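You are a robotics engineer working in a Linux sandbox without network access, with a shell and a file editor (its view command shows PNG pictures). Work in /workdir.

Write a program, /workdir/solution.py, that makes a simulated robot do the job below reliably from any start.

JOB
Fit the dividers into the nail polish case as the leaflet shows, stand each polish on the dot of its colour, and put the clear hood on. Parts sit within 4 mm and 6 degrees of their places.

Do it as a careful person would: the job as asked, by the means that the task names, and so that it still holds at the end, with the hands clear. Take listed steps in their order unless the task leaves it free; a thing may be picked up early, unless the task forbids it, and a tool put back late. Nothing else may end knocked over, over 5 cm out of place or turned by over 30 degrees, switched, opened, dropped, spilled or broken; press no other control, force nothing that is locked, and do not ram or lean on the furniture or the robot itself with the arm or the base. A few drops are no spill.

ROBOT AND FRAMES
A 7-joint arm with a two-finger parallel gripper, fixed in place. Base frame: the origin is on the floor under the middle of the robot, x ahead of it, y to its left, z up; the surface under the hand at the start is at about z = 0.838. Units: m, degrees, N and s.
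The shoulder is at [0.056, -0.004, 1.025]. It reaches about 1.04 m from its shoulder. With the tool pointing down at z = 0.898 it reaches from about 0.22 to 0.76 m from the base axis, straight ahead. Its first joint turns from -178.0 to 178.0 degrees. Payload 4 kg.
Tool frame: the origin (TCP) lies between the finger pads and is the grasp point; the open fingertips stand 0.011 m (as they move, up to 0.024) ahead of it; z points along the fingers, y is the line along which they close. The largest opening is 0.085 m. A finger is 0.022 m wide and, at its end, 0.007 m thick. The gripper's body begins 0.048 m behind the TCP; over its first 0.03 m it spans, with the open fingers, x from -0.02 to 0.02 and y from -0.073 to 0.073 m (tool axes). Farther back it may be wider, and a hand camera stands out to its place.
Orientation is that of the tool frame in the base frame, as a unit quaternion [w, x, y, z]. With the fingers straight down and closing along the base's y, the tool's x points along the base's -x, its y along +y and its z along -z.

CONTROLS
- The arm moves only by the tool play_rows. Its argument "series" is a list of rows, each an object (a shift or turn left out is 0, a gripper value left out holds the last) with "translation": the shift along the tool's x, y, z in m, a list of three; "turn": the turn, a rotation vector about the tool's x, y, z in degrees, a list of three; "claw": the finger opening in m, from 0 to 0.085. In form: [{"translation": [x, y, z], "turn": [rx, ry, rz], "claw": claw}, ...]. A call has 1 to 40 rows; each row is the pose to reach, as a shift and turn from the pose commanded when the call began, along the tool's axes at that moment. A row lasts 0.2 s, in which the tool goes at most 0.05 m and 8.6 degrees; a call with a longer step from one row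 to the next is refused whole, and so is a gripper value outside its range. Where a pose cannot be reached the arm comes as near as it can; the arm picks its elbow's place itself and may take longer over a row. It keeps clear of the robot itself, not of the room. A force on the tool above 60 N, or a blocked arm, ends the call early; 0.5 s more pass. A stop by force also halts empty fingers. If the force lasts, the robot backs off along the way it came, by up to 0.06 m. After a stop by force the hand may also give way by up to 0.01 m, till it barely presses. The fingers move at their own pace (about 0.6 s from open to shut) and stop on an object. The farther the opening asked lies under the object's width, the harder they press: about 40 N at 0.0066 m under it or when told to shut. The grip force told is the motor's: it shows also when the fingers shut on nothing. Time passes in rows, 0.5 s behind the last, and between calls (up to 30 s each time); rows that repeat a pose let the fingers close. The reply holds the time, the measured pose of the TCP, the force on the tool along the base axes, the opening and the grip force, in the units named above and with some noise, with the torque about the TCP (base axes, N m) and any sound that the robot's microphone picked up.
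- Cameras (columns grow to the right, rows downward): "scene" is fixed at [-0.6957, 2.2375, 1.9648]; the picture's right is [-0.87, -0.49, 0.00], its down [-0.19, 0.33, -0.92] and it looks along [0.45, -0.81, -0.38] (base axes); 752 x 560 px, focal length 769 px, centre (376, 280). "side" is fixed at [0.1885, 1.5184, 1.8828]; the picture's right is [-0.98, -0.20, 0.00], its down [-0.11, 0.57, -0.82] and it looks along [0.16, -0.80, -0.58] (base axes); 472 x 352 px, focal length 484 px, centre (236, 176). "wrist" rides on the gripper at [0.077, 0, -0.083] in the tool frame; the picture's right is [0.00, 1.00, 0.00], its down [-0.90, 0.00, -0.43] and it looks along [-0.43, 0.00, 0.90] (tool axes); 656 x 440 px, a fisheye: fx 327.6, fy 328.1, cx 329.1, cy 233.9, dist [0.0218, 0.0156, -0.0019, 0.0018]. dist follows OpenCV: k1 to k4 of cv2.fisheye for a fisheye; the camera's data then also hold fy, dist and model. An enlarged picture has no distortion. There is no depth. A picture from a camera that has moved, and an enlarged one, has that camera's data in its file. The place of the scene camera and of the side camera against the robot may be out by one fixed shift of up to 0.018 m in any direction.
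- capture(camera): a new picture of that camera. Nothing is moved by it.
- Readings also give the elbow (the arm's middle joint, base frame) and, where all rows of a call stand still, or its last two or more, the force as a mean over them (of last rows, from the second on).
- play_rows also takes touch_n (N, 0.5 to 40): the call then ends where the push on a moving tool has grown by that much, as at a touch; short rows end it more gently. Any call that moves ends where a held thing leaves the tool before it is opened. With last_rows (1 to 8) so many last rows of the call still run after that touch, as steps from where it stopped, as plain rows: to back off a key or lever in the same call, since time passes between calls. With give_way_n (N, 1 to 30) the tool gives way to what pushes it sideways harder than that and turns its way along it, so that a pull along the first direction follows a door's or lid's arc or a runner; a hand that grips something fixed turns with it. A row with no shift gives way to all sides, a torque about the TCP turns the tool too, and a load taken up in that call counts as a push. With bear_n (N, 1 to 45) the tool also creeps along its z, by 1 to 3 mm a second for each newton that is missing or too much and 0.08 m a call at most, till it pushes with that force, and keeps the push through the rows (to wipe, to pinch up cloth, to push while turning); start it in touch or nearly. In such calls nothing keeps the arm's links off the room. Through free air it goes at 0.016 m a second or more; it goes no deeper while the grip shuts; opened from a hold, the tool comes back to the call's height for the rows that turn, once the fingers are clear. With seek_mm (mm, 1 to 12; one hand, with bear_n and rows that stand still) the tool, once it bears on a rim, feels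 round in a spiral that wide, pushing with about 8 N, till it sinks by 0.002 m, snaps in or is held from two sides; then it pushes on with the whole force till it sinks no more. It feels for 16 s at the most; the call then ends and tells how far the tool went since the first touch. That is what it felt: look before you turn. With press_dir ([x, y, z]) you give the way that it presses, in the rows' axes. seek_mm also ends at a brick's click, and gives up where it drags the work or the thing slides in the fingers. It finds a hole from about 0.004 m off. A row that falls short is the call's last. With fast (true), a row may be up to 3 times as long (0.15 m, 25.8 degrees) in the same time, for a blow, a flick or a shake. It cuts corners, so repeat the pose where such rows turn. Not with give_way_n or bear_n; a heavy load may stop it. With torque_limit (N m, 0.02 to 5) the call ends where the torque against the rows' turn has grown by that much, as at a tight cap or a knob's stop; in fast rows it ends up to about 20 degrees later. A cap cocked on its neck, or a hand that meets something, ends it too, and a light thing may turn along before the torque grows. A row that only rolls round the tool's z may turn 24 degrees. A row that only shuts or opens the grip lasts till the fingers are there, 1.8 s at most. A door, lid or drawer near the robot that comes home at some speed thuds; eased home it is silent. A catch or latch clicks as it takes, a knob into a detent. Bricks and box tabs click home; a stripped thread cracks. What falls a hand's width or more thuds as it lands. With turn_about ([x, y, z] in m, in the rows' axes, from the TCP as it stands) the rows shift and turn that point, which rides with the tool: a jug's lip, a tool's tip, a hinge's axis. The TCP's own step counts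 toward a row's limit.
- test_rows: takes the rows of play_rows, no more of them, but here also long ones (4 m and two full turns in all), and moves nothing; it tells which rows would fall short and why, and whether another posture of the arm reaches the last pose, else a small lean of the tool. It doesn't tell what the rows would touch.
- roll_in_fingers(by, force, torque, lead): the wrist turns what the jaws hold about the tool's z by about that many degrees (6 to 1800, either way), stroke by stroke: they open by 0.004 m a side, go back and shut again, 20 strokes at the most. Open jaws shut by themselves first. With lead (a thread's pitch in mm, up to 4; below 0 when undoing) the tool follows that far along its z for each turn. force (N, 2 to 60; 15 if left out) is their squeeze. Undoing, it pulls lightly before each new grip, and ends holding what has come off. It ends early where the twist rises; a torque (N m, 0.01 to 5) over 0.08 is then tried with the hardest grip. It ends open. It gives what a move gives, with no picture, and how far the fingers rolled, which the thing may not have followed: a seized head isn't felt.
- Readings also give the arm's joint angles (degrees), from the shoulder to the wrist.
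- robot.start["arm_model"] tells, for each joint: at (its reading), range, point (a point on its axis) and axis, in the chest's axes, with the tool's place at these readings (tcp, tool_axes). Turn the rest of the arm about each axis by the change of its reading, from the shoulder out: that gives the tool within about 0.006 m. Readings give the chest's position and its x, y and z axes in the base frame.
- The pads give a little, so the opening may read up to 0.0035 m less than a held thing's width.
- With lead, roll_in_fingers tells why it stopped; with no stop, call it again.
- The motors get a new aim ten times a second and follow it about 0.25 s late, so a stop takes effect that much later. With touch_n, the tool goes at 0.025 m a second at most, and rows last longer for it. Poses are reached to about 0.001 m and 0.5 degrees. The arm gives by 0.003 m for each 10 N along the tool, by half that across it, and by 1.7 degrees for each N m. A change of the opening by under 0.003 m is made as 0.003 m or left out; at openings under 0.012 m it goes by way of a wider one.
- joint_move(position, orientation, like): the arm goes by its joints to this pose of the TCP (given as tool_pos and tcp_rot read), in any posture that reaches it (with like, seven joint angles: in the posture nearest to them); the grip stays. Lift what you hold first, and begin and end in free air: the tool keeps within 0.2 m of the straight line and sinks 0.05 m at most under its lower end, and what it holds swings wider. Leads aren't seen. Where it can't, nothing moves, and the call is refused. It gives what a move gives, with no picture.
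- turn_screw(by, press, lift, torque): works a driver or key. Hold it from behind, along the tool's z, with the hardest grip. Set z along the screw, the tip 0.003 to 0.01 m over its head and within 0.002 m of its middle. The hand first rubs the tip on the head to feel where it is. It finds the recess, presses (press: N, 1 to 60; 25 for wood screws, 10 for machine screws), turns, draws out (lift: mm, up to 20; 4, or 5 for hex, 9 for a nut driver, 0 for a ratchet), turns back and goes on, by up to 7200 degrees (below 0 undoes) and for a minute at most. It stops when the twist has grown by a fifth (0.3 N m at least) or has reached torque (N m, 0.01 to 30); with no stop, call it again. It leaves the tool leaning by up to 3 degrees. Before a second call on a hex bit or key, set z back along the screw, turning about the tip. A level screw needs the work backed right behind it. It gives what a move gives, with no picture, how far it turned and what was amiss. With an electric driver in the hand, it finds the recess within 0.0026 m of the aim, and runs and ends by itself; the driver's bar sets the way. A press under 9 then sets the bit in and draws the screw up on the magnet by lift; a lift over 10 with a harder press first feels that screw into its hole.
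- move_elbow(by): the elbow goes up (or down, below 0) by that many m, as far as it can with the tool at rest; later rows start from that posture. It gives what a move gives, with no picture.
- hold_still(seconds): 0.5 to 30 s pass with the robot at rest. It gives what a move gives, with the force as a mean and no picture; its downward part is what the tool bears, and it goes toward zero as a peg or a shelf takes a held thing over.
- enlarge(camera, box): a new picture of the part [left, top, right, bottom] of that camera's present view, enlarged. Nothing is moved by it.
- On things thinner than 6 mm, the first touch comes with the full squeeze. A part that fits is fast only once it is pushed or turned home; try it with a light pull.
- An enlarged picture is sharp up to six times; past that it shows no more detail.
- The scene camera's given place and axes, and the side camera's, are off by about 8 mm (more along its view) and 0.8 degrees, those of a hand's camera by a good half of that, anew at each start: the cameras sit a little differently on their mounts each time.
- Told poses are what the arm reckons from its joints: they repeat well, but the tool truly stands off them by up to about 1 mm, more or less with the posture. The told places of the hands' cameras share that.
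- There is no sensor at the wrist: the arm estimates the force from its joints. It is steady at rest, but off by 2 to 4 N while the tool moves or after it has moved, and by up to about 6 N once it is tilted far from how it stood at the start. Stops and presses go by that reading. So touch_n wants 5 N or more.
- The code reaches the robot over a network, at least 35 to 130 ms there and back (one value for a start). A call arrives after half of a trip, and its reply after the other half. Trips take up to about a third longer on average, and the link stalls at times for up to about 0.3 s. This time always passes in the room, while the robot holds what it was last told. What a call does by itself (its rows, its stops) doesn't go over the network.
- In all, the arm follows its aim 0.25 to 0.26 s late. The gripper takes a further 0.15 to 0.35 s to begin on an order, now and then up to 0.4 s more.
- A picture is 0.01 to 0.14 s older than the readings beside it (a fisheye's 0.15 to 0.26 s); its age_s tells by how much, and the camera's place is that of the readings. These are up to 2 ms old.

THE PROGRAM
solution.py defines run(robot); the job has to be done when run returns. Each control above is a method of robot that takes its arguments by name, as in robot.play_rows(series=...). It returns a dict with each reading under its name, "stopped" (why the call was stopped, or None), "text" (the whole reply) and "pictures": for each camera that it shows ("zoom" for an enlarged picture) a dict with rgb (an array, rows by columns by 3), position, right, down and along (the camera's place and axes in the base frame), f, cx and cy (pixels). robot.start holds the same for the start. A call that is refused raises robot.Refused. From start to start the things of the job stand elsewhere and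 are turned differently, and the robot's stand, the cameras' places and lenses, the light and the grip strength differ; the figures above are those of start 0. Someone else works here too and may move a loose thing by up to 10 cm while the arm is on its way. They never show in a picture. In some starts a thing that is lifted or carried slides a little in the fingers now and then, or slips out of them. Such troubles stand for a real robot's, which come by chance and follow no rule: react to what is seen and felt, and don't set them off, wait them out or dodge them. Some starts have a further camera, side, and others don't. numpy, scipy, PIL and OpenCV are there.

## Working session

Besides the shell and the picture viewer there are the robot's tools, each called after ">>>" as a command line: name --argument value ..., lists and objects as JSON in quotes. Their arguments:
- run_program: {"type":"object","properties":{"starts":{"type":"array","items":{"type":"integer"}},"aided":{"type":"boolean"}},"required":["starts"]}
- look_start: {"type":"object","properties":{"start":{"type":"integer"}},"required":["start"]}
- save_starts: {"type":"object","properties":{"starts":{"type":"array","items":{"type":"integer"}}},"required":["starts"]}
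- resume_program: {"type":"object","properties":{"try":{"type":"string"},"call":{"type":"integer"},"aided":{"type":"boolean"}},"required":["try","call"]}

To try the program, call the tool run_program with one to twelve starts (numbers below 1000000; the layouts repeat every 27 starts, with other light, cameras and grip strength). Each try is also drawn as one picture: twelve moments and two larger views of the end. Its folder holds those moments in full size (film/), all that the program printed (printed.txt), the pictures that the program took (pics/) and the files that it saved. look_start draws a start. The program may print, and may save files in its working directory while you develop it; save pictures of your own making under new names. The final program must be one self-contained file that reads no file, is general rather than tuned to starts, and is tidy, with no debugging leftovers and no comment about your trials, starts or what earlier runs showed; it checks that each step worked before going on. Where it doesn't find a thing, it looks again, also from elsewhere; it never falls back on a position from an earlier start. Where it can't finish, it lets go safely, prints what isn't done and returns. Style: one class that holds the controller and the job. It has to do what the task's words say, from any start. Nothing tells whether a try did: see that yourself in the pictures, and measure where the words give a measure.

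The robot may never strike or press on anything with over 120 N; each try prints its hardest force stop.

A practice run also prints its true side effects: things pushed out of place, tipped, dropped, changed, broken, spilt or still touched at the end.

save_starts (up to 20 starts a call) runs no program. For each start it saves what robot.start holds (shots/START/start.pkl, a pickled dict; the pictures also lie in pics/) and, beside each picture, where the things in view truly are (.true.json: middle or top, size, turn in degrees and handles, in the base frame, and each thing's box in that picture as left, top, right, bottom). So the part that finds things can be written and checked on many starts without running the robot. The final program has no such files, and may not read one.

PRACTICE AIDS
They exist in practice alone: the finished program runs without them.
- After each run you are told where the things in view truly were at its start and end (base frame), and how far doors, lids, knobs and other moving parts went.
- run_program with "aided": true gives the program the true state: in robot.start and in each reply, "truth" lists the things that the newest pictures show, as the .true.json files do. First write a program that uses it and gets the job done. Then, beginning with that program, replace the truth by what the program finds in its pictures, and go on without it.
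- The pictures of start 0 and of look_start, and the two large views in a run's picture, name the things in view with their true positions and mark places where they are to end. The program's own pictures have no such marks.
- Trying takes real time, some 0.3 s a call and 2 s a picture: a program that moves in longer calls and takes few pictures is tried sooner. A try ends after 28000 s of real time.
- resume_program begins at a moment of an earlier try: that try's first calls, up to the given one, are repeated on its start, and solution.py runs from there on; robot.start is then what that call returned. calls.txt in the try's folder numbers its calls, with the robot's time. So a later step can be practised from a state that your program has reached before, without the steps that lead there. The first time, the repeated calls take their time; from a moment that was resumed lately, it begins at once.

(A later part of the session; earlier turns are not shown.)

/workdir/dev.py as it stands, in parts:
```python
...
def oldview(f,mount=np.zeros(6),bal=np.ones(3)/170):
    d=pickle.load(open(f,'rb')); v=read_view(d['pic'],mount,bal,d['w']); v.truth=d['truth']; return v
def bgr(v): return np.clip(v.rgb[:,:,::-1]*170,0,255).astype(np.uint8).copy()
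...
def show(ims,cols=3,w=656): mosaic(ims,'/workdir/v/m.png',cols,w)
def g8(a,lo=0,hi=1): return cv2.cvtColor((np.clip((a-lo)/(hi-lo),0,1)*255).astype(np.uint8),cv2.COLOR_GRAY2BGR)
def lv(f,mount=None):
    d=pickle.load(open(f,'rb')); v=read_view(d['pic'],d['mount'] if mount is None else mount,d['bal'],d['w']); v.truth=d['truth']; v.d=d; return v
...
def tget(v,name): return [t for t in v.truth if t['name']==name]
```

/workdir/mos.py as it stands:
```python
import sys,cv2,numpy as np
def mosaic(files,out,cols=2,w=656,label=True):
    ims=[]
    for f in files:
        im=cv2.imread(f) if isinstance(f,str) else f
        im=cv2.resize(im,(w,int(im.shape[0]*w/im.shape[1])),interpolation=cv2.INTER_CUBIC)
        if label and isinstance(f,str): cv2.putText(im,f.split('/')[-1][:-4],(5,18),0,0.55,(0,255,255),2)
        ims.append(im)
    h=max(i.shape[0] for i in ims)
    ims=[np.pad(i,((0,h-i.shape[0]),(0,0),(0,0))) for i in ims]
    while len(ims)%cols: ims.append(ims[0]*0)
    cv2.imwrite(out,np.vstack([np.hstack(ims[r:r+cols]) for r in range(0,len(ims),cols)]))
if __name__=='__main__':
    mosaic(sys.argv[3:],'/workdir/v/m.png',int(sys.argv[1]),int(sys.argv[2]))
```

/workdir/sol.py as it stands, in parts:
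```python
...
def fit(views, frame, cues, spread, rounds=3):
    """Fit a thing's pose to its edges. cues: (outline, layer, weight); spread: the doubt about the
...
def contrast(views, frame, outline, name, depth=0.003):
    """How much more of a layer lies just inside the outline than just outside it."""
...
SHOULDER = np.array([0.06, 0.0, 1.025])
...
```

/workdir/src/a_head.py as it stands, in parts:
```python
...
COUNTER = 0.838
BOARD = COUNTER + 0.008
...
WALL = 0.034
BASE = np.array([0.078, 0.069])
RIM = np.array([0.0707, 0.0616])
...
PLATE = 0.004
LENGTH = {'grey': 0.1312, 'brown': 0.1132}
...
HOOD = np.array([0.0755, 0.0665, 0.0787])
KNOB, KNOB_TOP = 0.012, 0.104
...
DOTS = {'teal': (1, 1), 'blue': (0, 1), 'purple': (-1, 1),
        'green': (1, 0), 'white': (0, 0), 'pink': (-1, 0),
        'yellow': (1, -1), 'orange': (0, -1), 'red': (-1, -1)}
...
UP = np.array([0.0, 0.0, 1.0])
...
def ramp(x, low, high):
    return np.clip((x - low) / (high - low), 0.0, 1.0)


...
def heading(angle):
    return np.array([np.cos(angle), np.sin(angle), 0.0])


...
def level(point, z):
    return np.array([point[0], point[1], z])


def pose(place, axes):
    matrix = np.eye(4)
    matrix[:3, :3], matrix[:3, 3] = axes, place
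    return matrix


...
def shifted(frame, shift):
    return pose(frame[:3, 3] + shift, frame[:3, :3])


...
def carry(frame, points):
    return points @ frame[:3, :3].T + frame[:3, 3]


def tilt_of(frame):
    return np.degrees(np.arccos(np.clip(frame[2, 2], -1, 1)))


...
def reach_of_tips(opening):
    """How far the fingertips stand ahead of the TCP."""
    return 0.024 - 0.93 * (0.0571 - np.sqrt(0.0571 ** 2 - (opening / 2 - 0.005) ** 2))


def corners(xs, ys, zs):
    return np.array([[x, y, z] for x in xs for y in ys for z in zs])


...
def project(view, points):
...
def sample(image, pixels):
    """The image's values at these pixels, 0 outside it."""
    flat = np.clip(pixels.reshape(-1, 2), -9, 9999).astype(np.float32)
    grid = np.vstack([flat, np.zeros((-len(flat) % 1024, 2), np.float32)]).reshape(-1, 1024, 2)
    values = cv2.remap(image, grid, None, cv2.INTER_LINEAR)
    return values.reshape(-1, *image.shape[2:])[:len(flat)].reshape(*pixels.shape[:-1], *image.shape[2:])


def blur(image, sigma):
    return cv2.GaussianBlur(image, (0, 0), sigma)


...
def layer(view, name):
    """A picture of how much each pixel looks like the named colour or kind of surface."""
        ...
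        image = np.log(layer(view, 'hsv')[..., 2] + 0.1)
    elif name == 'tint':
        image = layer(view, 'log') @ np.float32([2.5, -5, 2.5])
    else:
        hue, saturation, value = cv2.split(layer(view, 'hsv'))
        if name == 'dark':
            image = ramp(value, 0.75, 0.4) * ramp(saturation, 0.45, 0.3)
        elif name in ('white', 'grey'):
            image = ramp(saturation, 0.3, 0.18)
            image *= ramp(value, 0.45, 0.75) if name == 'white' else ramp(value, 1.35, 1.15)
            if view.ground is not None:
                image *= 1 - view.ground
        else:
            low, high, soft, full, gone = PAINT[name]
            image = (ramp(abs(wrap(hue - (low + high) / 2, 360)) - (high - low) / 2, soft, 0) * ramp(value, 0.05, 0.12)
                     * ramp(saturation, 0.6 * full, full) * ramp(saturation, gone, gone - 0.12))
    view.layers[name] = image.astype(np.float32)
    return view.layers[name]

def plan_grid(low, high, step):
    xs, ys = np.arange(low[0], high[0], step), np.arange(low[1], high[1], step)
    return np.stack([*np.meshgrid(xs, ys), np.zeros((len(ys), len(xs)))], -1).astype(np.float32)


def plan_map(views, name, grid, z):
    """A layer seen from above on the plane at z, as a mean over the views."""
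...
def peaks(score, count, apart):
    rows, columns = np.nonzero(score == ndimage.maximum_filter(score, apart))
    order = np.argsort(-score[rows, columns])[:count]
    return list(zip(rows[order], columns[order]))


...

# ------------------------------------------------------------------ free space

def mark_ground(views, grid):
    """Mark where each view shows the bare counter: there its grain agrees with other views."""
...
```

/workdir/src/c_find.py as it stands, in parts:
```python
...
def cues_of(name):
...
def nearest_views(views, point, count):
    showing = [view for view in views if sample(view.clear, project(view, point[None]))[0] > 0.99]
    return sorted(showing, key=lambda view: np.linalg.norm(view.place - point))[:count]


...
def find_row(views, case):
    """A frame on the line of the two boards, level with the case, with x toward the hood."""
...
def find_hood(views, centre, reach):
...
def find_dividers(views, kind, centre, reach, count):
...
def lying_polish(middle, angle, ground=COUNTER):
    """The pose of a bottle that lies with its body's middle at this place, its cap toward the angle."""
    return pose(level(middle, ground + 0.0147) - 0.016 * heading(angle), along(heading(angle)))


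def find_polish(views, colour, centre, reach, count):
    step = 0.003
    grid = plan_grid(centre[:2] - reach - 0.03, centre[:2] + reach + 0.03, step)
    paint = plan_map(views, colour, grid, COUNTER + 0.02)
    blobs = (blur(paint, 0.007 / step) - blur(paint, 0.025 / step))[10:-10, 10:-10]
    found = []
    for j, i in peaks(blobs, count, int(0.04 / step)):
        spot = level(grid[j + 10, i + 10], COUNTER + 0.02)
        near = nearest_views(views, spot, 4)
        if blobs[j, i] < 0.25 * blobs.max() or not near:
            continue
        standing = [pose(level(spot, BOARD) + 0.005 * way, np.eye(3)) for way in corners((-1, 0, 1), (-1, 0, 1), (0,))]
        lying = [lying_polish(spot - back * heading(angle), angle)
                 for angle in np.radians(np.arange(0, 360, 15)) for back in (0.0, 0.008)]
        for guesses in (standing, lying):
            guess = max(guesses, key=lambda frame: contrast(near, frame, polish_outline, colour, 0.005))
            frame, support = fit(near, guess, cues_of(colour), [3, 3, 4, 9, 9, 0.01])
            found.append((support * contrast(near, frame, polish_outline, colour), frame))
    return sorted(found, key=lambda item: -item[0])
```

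View /workdir/v/m.png

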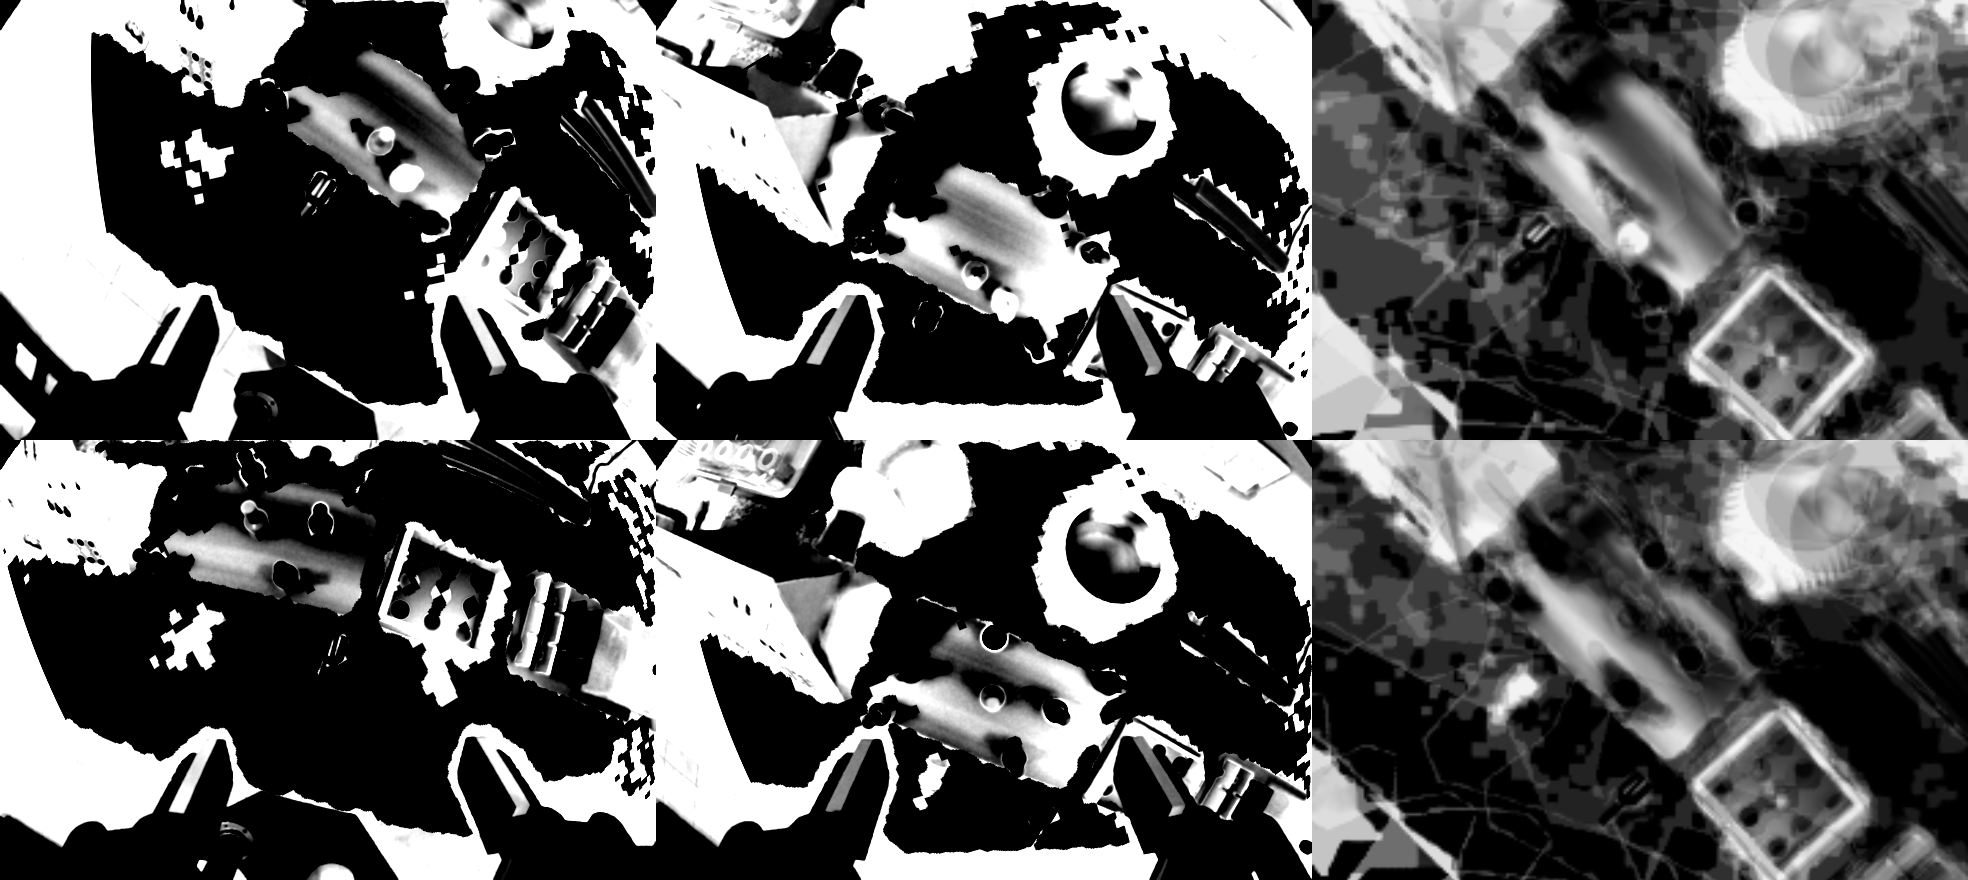

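```bash
cd /workdir && python3 - <<'E'
s=open('src/a_head.py').read()
s=s.replace("""            image = ramp(saturation, 0.3, 0.18)
            image *= ramp(value, 0.45, 0.75) if name == 'white' else ramp(value, 1.35, 1.15)
""","""            image = ramp(saturation, 0.24, 0.14) * ramp(layer(view, 'log') @ np.float32([0.5, 0.5, -1]), 0.16, 0.07)
            image *= ramp(value, 0.4, 0.7) if name == 'white' else ramp(value, 1.35, 1.15)
""")
a=s.index("\n\n# ------------------------------------------------------------------ free space")
s=s[:a]
open('src/a_head.py','w').write(s)
s=open('src/c_find.py').read()
a=s.index("def find_polish")
s=s[:a]+'''def find_polish(views, colour, centre, reach, count, ground=COUNTER):
    step = 0.003
    grid = plan_grid(centre[:2] - reach - 0.03, centre[:2] + reach + 0.03, step)
    paint = blur(plan_map(views, colour, grid, ground + 0.02), 0.005 / step)
    wide = cv2.morphologyEx(paint, cv2.MORPH_OPEN, cv2.getStructuringElement(cv2.MORPH_ELLIPSE, (17, 17)))
    blobs = blur(paint - wide, 0.005 / step)[10:-10, 10:-10]
    found = []
    for j, i in peaks(blobs, count, int(0.04 / step)):
        spot = level(grid[j + 10, i + 10], ground + 0.02)
        near = nearest_views(views, spot, 4)
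        if blobs[j, i] < max(0.25 * blobs.max(), 0.03) or not near:
            continue

        def merit(frame):
            return contrast(near, frame, polish_outline, colour, 0.004)

        standing = [pose(level(spot, ground + 0.006), np.eye(3))]
        lying = [lying_polish(spot - 0.004 * heading(angle), angle, ground) for angle in np.radians(np.arange(0, 360, 20))]
        for guesses in (standing, lying):
            guess = max(guesses, key=merit)
            for stride in (0.007, 0.004):
                guess = max((shifted(guess, stride * way) for way in corners((0, -1, 1), (0, -1, 1), (0,))), key=merit)
            frame, support = fit(near, guess, cues_of(colour), [3, 3, 4, 9, 9, 0.01])
            found.append((support * contrast(near, frame, polish_outline, colour), frame))
    return sorted(found, key=lambda item: -item[0])
'''
open('src/c_find.py','w').write(s)
E
cat > src/d_room.py <<'E'


# ------------------------------------------------------------------ free space

def foot_points(view, z):
    """Where each pixel's ray meets the plane at z."""
    rows, columns = view.clear.shape
    x, y = np.meshgrid((np.arange(columns) - view.cx) / view.fx, (np.arange(rows) - view.cy) / view.fy)
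    depth = np.ones_like(x)
    if view.dist is not None:
        angle = radius = np.maximum(np.hypot(x, y), 1e-9)
        for _ in range(4):
            angle = radius / np.polyval([*view.dist[::-1], 1.0], angle ** 2)
        depth = radius / np.tan(angle)
    rays = np.stack([x, y, depth], -1) @ view.axes.T
    return view.place[:2] + rays[..., :2] * (z - view.place[2]) / np.minimum(rays[..., 2:], -1e-3)


def grid_lookup(image, grid, points):
    return sample(image.astype(np.float32), (points[..., :2] - grid[0, 0, :2]) / (grid[0, 1, 0] - grid[0, 0, 0]))


def tidied(mask, operation, size):
    return cv2.morphologyEx(mask.astype(np.uint8), operation, np.ones((size, size), np.uint8)) > 0


def mark_ground(views, centre, reach, helpers=()):
    """Mark where each view shows the bare counter: there its grain agrees with that in another view."""
    grid = plan_grid(centre[:2] - reach, centre[:2] + reach, 0.0015)
    others, grains = [*views, *helpers], []
    for view in others:
        pixels = project(view, grid + COUNTER * UP)
        flat = sample(blur(layer(view, 'edges')[..., 0], view.fx / 700), pixels)
        grain = blur(flat, 0.7) - blur(flat, 2.5)
        grain /= np.sqrt(blur(grain * grain, 2.0)) + 0.004
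        dx, dy = cv2.Sobel(grain, -1, 1, 0), cv2.Sobel(grain, -1, 0, 1)
        xx, xy, yy = blur(dx * dx, 3.0), blur(dx * dy, 3.0), blur(dy * dy, 3.0)
        grains.append(grain * (np.hypot(xx - yy, 2 * xy) < 0.85 * (xx + yy)) * (sample(view.clear, pixels) > 0.99))
    for view, grain in zip(views, grains):
        match = np.zeros_like(grain)
        for other, other_grain in zip(others, grains):
            if np.linalg.norm(view.place - other.place) > 0.03:
                match = np.maximum(match, blur(grain * other_grain, 3.0))
        bare = tidied(tidied(match > 0.4, cv2.MORPH_OPEN, 7), cv2.MORPH_CLOSE, 7)
        view.ground = grid_lookup(bare, grid, foot_points(view, COUNTER)) * ramp(layer(view, 'hsv')[..., 1], 0.35, 0.25)
        view.layers = {}


def kind_of(name):
    return name.split()[0]


def solids(name):
    """A thing as boxes (low, high, 0) and rounded rods (end, end, radius) in its own axes."""
    kind = kind_of(name)
    if kind in DOTS:
        return [(0.011 * UP, 0.021 * UP, 0.0155), (0.035 * UP, 0.066 * UP, 0.0085)]
    if kind in LENGTH:
        half = np.array([LENGTH[kind], PLATE]) / 2
        return [(level(-half, 0.0), level(half, WALL), 0)]
    if kind == 'hood':
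        return [(level(-HOOD, 0.0), HOOD, 0), (HOOD[2] * UP, (KNOB_TOP - 0.008) * UP, KNOB + 0.001)]
    inner = RIM - PLATE
    walls = [(-RIM, [-inner[0], RIM[1]]), ([inner[0], -RIM[1]], RIM), (-RIM, [RIM[0], -inner[1]]), ([-RIM[0], inner[1]], RIM)]
    return [(level(-BASE, -0.012), level(BASE, 0.0), 0)] + [(level(a, 0.0), level(b, WALL), 0) for a, b in walls]


def distance_to(name, frame, points):
    local, gaps = carry(np.linalg.inv(frame), points), []
    for low, high, radius in solids(name):
        beyond = np.maximum(low - local, local - high)
        gaps.append(np.linalg.norm(np.maximum(beyond, 0), axis=-1) + np.minimum(beyond.max(-1), 0) - radius)
    return np.min(gaps, 0)


def bounds(name, margin=0.0):
    parts = solids(name)
    low, high = np.min([a - r for a, _, r in parts], 0), np.max([b + r for _, b, r in parts], 0)
    return corners(*zip(low - margin, high + margin))


def thing_balls(name):
    """A thing as balls (x, y, z, radius) in its own axes."""
    balls = []
    for low, high, radius in solids(name):
        spans = [np.linspace(a, b, 1 + int((b - a) / 0.03) + (b - a > 0.005)) if radius else
                 np.linspace(a + 0.002, b - 0.002, 1 + int((b - a) / 0.025)) for a, b in zip(low, high)]
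        balls += [[*point, radius or 0.002] for point in corners(*spans)]
    return np.array(balls)


def hand_balls(opening):
    """The gripper, its camera and the wrist as balls (x, y, z, radius) in the tool's axes."""
    y, tip = opening / 2, reach_of_tips(opening)
    pivot = np.array([0.007, y + 0.0255, tip - 0.051, 0.008])
    knee = np.array([0.008, 0.0555 + 0.08 * opening, -0.064 - 0.28 * opening, 0.009])
    quarter = [[0.0095, y + 0.0015, tip - 0.0015, 0.0015], [0.0095, y + 0.006, tip - 0.0015, 0.0015],
               *([0.006, y + 0.003 + back / 7, tip - back, 0.005] for back in np.arange(0.006, 0.04, 0.008)),
               [0.005, y + 0.013, tip - 0.043, 0.008], [0.012, y + 0.007, tip - 0.046, 0.008],
               pivot, (pivot + knee) / 2, knee, [0.012, 0.02, -0.072, 0.014]]
    middle = [[0, 0.014, -0.098, 0.03], [0.082, 0.008, -0.094, 0.024], [0.062, 0.024, -0.165, 0.027]]
    single = [[0.05, 0, -0.112, 0.02], [-0.043, 0, -0.107, 0.023],
              *([0, 0, -back, 0.045] for back in (0.135, 0.17, 0.21, 0.26, 0.31))]
    return np.vstack([np.array(quarter) * [i, j, 1, 1] for i in (-1, 1) for j in (-1, 1)]
                     + [np.array(middle) * [1, j, 1, 1] for j in (-1, 1)] + [single])


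def new_room(row):
    """An unexplored map of the space over the counter. Its near side and its top count as free."""
    step = 0.006
    ends = carry(row, corners((-0.7, 0.6), (-0.32, 0.32), (0,)))
    grid = plan_grid(ends.min(0), ends.max(0), step)
    heights = COUNTER + step * np.arange(2, 54)
    back = (grid - row[:3, 3]) @ row[:3, 1] * np.sign(row[:3, 1] @ (row[:3, 3] - SHOULDER))
    near = (back < -0.19) | (np.linalg.norm(grid[..., :2] - SHOULDER[:2], axis=-1) < 0.36)
    return Record(step=step, grid=grid, heights=heights, free=near | (back < 0.17) & (heights[:, None, None] > 1.125),
                  counter=np.zeros(near.shape, bool), board=np.zeros(near.shape, bool), gaps=None)


def carve(room, views, things):
    """Free the space through which the views see the counter, a board or a thing of the job."""
    grid = room.grid
    boards = tidied(plan_map(views, 'wood', grid, BOARD) > 0.45, cv2.MORPH_OPEN, 3)
    room.board |= tidied(tidied(boards, cv2.MORPH_CLOSE, 9), cv2.MORPH_OPEN, 9)
    for view in views:
        room.counter |= sample(view.ground, project(view, grid + COUNTER * UP)) > 0.5
        lowest = np.where(view.ground > 0.5, COUNTER, 9).astype(np.float32)
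        lowest[(layer(view, 'wood') > 0.5) & (grid_lookup(room.board, grid, foot_points(view, BOARD)) > 0.5)] = COUNTER
        for name, frame in things.items():
            box = carry(frame, bounds(name))
            inside = np.zeros(lowest.shape, np.uint8)
            cv2.fillConvexPoly(inside, cv2.convexHull(np.clip(project(view, box), -2e4, 2e4).astype(np.int32)), 1)
            inside = (inside > 0) & (layer(view, name) > 0.5 if name in DOTS else True)
            lowest[inside] = np.minimum(lowest[inside], box[:, 2].max())
        lowest[view.clear < 0.5] = 9
        lowest = cv2.morphologyEx(lowest, cv2.MORPH_OPEN, np.ones((5, 5), np.uint8))
        for k, z in enumerate(room.heights):
            room.free[k] |= sample(9 - lowest, project(view, grid + z * UP)) > 9 - z
    for k, z in enumerate(room.heights[room.heights < 0.96]):
        room.free[k] |= room.board
        for name, frame in things.items():
            spot = np.linalg.norm(grid[..., :2] - frame[:2, 3], axis=-1) < 0.13
            gap = distance_to(name, frame, grid[spot] + z * UP)
            room.free[k][spot] |= gap < (0.014 if name in DOTS else 0.025)
            if name == 'case':
                room.free[k][spot] |= np.all(abs(carry(np.linalg.inv(frame), grid[spot])[:, :2]) < BASE, 1)
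    labels, _ = ndimage.label(~room.free)
    solid = (np.bincount(labels.ravel()) > 60)[labels] & ~room.free
    room.gaps = room.step * (ndimage.distance_transform_edt(~solid) - ndimage.distance_transform_edt(solid)).astype(np.float32)


def room_at(room, things, balls):
    """The room that each ball has. Surfaces that are known well count as farther off than they are."""
    points = balls[..., :3]
    gap = points[..., 2] - COUNTER + 0.008
    if room is not None and room.gaps is not None:
        index = (points - level(room.grid[0, 0], room.heights[0])) / room.step
        gap = gap - 0.008 * (grid_lookup(room.board, room.grid, points) > 0.3)
        gap = np.minimum(gap, ndimage.map_coordinates(room.gaps, np.moveaxis(index[..., ::-1], -1, 0), order=1, mode='nearest'))
    for name, frame in things.items():
        close = np.linalg.norm(points - frame[:3, 3], axis=-1) < (0.13 if name in DOTS else 0.2)
        gap[close] = np.minimum(gap[close], distance_to(name, frame, points[close]) + 0.004)
    return gap - balls[..., 3]
E
cat > t8.py <<'E'
from dev import *
def axis_err(f,t):
    c=f[:3,3]+.036*f[:3,2]; return '%s tilt %.0f/%d'%(((c-t['centre'])*1e3).round(1),tilt_of(f),t['tilt'])
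def roomim(room,things,k=3):
    solid=room.gaps<0; h=np.where(solid.any(0),room.heights[len(room.heights)-1-np.argmax(solid[::-1],0)],COUNTER)
    im=cv2.applyColorMap((ramp(h,COUNTER,1.16)*255).astype(np.uint8),cv2.COLORMAP_TURBO)
    im[room.board&~solid.any(0)]=(80,140,180); im[room.counter&~room.board&~solid.any(0)]=(90,90,90)
    im=cv2.resize(im,None,fx=k,fy=k,interpolation=cv2.INTER_NEAREST)
    for n,f in things.items():
        p=(carry(f,bounds(n))[:,:2]-room.grid[0,0,:2])/room.step*k+k/2
        cv2.polylines(im,[cv2.convexHull(p.astype(np.int32))],True,(255,255,255),1)
    return im[::-1]
if __name__=='__main__':
  ims=[]
  for st in (4,17,24,19):
    D=f'runs/007_start{st}/'; m,bal,case=pickle.load(open(D+'cal.pk','rb'))
    S=[oldview(D+f's{i}.pkl',m,bal) for i in range(10)]
    row=find_row(S[:1],case)
    t=time.time(); mark_ground(S,case[:3,3],.65); print('ground',time.time()-t)
    things={'case':case,'hood':find_hood(S,carry(row,np.array([.3,0,0])),.2)[0][1]}
    for k in LENGTH:
        r=find_dividers(S,k,carry(row,np.array([.2,0,0])),.17,5); things[k+' 1']=r[0][1]; things[k+' 2']=r[1][1]; print(k,[round(float(s),2) for s,f in r])
    for c in DOTS:
        t=time.time(); r=find_polish(S,c,carry(row,np.array([-.2,0,0])),.33,5); things[c]=r[0][1]
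        if c=='white' or tilt_of(r[0][1])>20 or r[0][0]<.3: print('  %-7s'%c,axis_err(r[0][1],tget(S[5],c+' nail polish')[0]),[round(s,2) for s,f in r[:5]],round(time.time()-t,1))
    t=time.time(); room=new_room(row); carve(room,S,things); print('carve',time.time()-t,room.free.shape)
    pickle.dump((room,things,row),open(D+'room.pk','wb'))
    ims.append(roomim(room,things,4))
  show(ims,2,900)
E
python3 t8.py
```

```text
ground 2.192108631134033
grey [0.89, 0.84, 0.17, 0.09, 0.04]
brown [0.66, 0.63, 0.27, 0.06, 0.05]
  green   [ 2.   3.  -0.9] tilt 92/91 [0.68, 0.28, 0.05, 0.03] 0.6
  white   [ 270.1 -294.3  -27.5] tilt 86/0 [0.12, 0.12, 0.09, 0.09, 0.08] 1.1
carve 3.1260154247283936 (52, 225, 233)
ground 1.5018420219421387
grey [0.82, 0.78, 0.22, 0.16, 0.15]
brown [0.62, 0.57, 0.31, 0.1, 0.09]
  green   [ 1.5  2.5 -0.3] tilt 92/91 [0.75, 0.27, 0.07, 0.03] 0.6
  white   [ 261.6 -271.9  -32. ] tilt 93/0 [0.1, 0.1, 0.08, 0.08, 0.07] 1.1
carve 3.092363119125366 (52, 225, 233)
ground 1.5052335262298584
grey [0.84, 0.75, 0.56, 0.5, 0.13]
brown [0.67, 0.57, 0.25, 0.21, 0.07]
  blue    [ 15.1 -19.2  26.7] tilt 8/91 [0.22, 0.14, 0.09, 0.02] 0.5
  white   [0.6 0.1 2.6] tilt 0/0 [0.67, 0.12, 0.09, 0.07, 0.07] 1.0
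  pink    [ 0.1  0.2 -0.8] tilt 1/0 [0.26, 0.05, 0.03, 0.03] 0.5
  yellow  [-0.5 -0.3 -2.2] tilt 92/91 [0.66, 0.17, 0.03, 0.02] 0.6
carve 2.898491859436035 (52, 233, 225)
ground 1.514648199081421
grey [0.89, 0.82, 0.15, 0.05, 0.0]
brown [0.78, 0.68, 0.34, 0.11, 0.1]
  white   [ 9.3  9.8 27.1] tilt 1/91 [0.15, 0.13, 0.13, 0.11, 0.1] 1.1
  orange  [ 0.4 -0.1 -0.9] tilt 92/91 [0.59, 0.19, 0.17, 0.08, 0.08] 1.3
carve 2.8882980346679688 (52, 229, 229)
```

View /workdir/v/m.png

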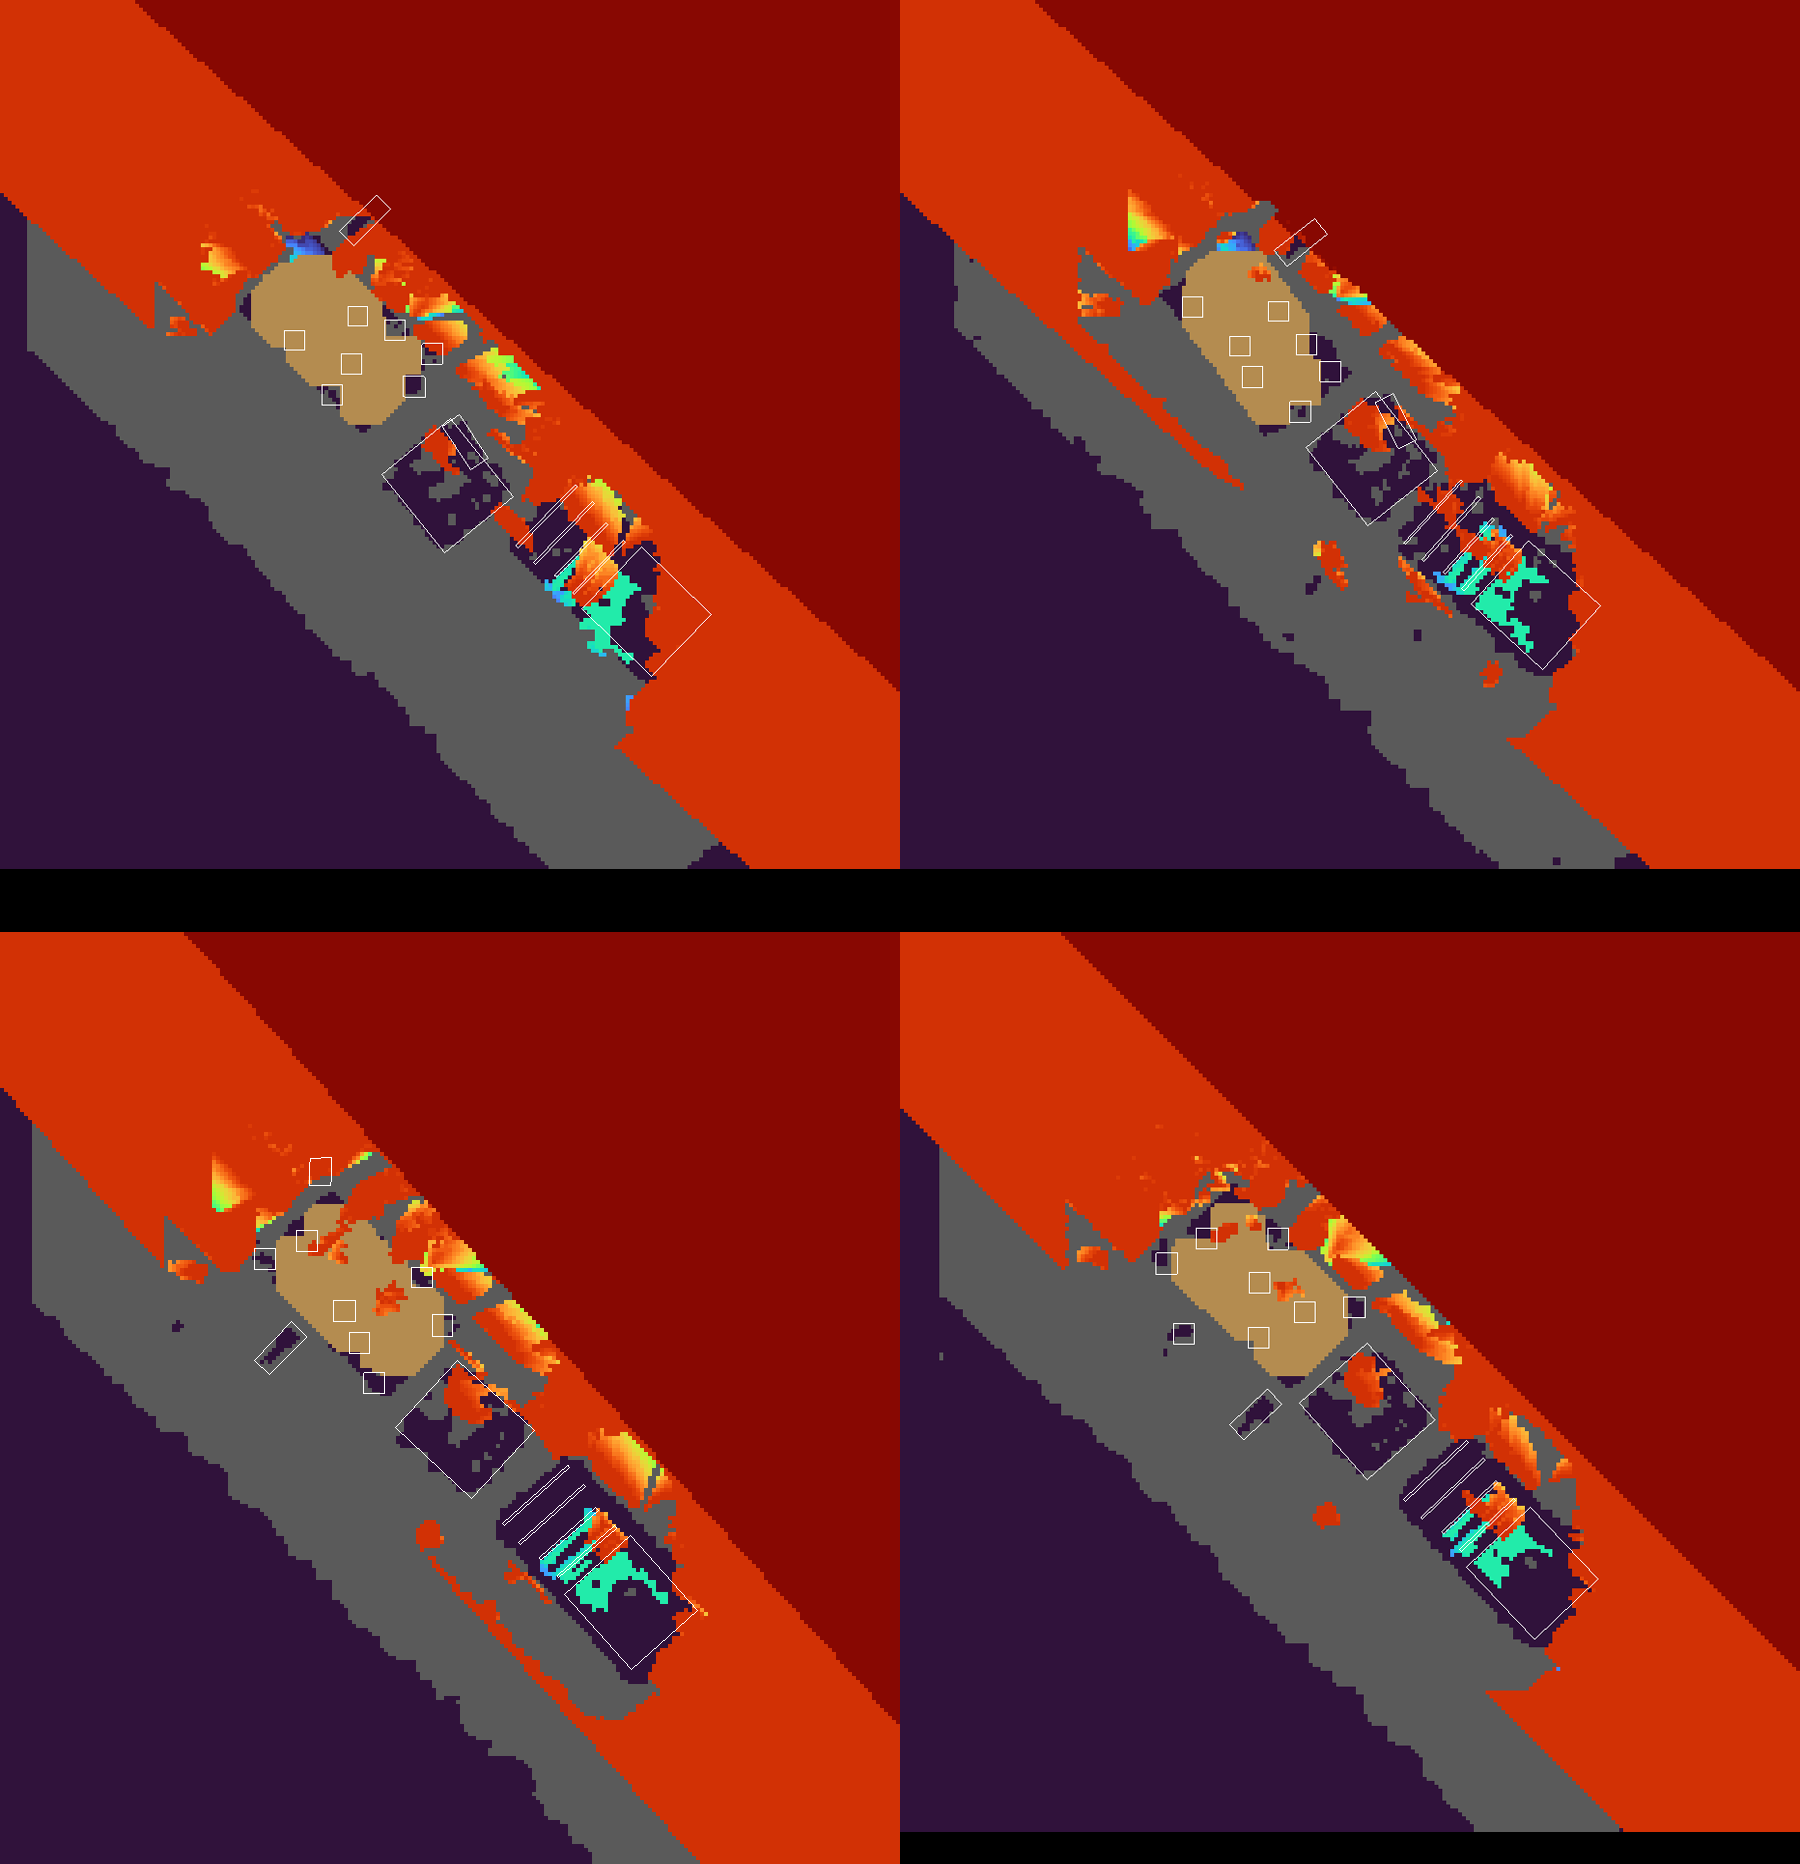

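```bash
cd /workdir && cat > t7.py <<'E'
from dev import *
rows=[]
for st,c in ((4,'white'),(17,'white'),(19,'white'),(24,'blue')):
    D=f'runs/007_start{st}/'; m,bal,case=pickle.load(open(D+'cal.pk','rb'))
    S=[oldview(D+f's{i}.pkl',m,bal) for i in range(10)]
    mark_ground(S,case[:3,3],.65)
    P=np.array(tget(S[5],c+' nail polish')[0]['centre']); r=[]
    for v in nearest_views(S,P,5):
        x,y=project(v,P[None])[0]
        r+=[cv2.resize(cv2.getRectSubPix(a,(96,96),(float(x),float(y))),(192,192),interpolation=cv2.INTER_CUBIC) for a in (bgr(v),g8(layer(v,c)))]
    rows.append(np.hstack(r+[r[0]*0]*(10-len(r))))
room,things,row=pickle.load(open('runs/007_start24/room.pk','rb'))
r=[cv2.resize(g8(room.free[np.argmin(abs(room.heights-z))].astype(float))[::-1][40:200,30:190],(384,384),interpolation=cv2.INTER_NEAREST) for z in (.87,.92,.96,1.0,1.05)]
cv2.imwrite('v/m.png',np.vstack(rows+[np.hstack(r)]))
E
python3 t7.py
```

```text
(no output)
```

View /workdir/v/m.png

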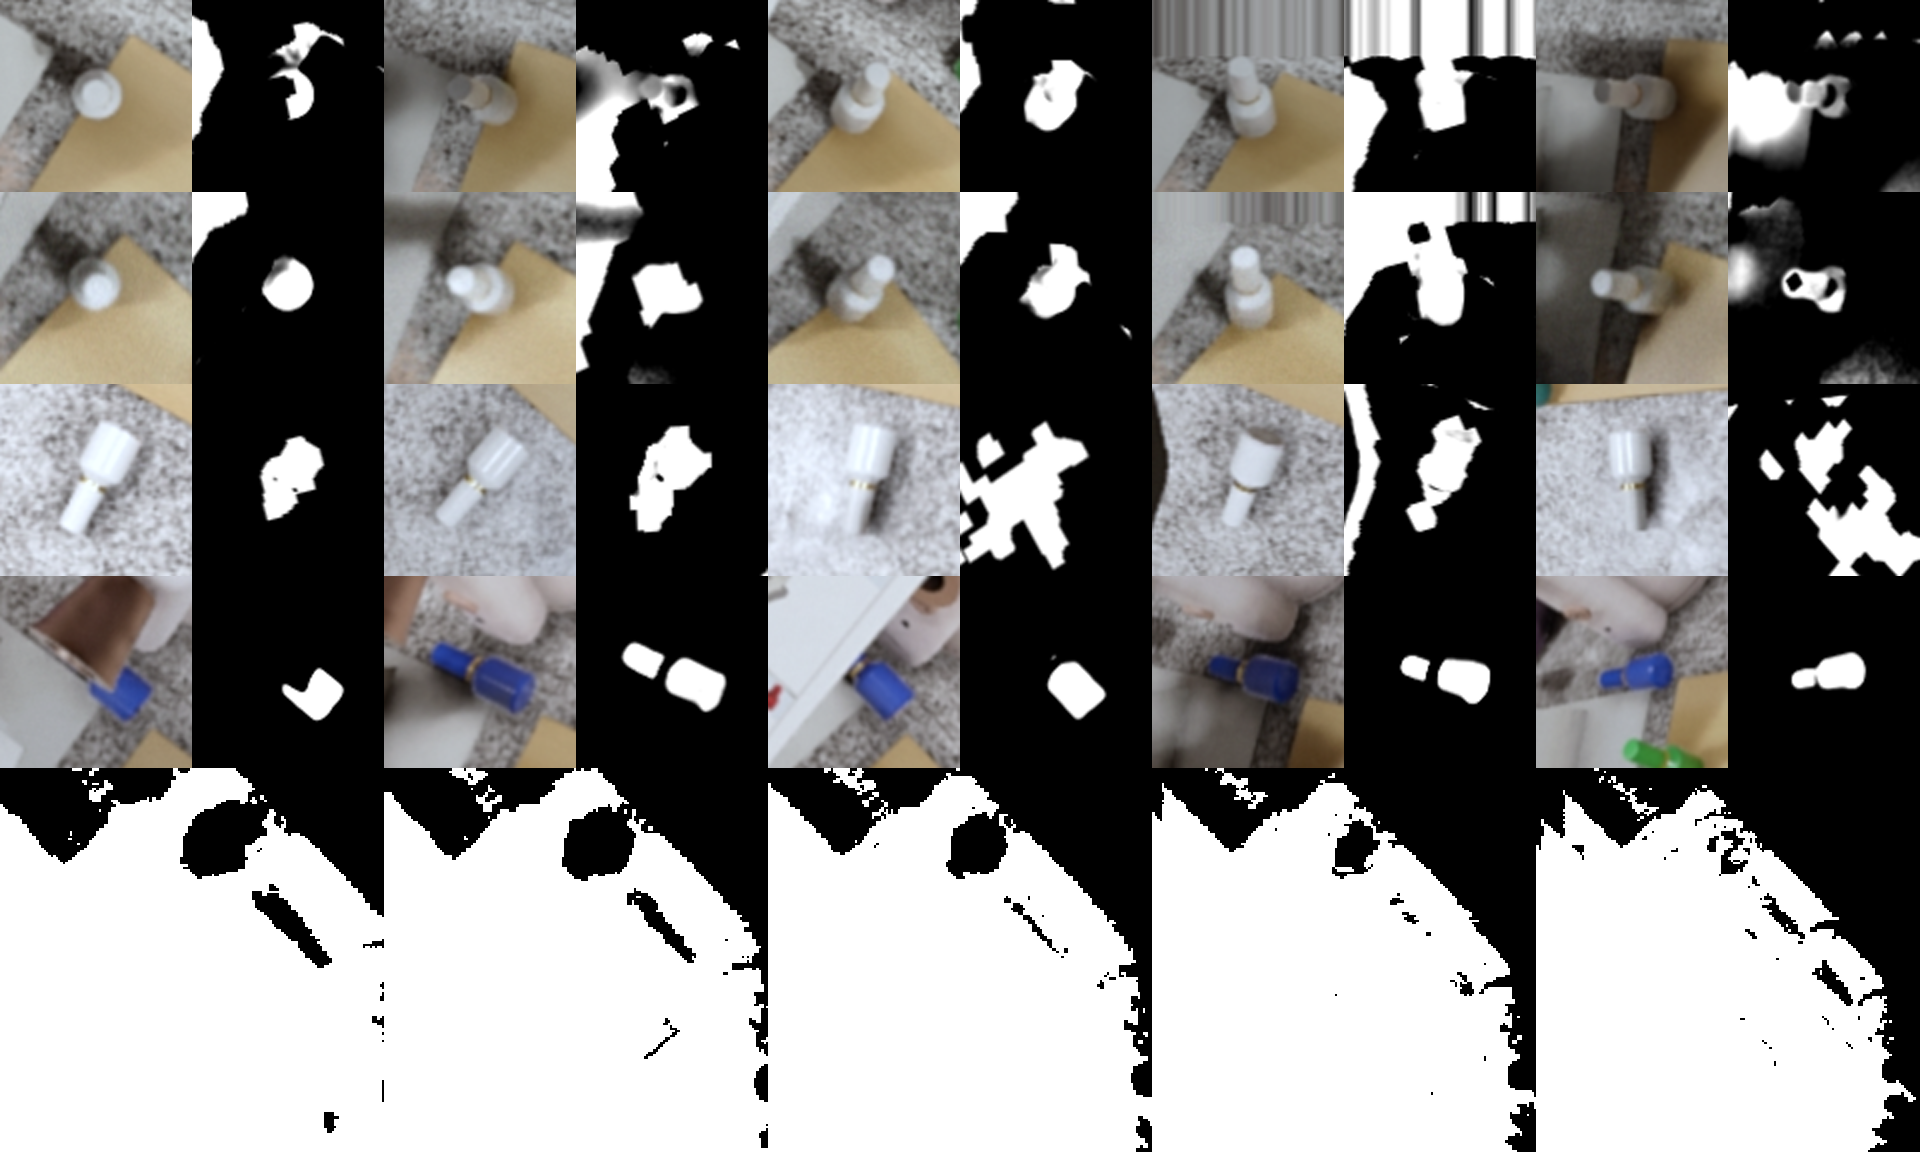

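```bash
cd /workdir && cat > t7.py <<'E'
from dev import *
def rough(view):
    light=layer(view,'edges')[...,0]
    mm=view.fx*1e-3/(view.place[2]-COUNTER)
    band=abs(blur(light,max(.5*mm,.4))-blur(light,max(1.3*mm,1.3)))
    size=2*int(max(3.2*mm,3))+1
    e=cv2.medianBlur(np.clip(band*6000,0,255).astype(np.uint8),size).astype(np.float32)
    return e
rows=[]
for st,c in ((4,'white'),(17,'white'),(19,'white'),(24,'white')):
    D=f'runs/007_start{st}/'; m,bal,case=pickle.load(open(D+'cal.pk','rb'))
    S=[oldview(D+f's{i}.pkl',m,bal) for i in range(10)]
    mark_ground(S,case[:3,3],.65)
    P=np.array(tget(S[5],c+' nail polish')[0]['centre']); r=[]
    for v in nearest_views(S,P,5):
        x,y=project(v,P[None])[0]; e=rough(v); ref=np.median(e[v.ground>.5]); print(st,ref,end='; ')
        r+=[cv2.resize(cv2.getRectSubPix(a,(96,96),(float(x),float(y))),(192,192),interpolation=cv2.INTER_CUBIC) for a in (bgr(v),g8(e/ref,1,0))]
    rows.append(np.hstack(r+[r[0]*0]*(10-len(r))))
r=[]
for f in ('008_start0/07d','008_start17/02c','008_start12/03c'):
    v=lv('runs/'+f+'.pkl'); e=rough(v); print(np.percentile(e,[25,50,75,90]))
    r+=[cv2.resize(a,(320,320)) for a in (bgr(v),g8(e/np.percentile(e,75),1,0))]
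cv2.imwrite('v/m.png',np.vstack(rows+[np.hstack(r)]))
E
python3 t7.py
```

```text
4 102.0; 4 93.0; 4 85.0; 4 84.0; 4 94.0; 17 85.0; 17 80.0; 17 74.0; 17 72.0; 17 83.0; 19 97.0; 19 95.0; 19 97.0; 19 114.0; 19 97.0; 24 70.0; 24 69.0; 24 80.0; 24 82.0; 24 71.0; [ 53. 177. 255. 255.]
[ 53. 127. 210. 255.]
[ 52. 136. 216. 255.]
```

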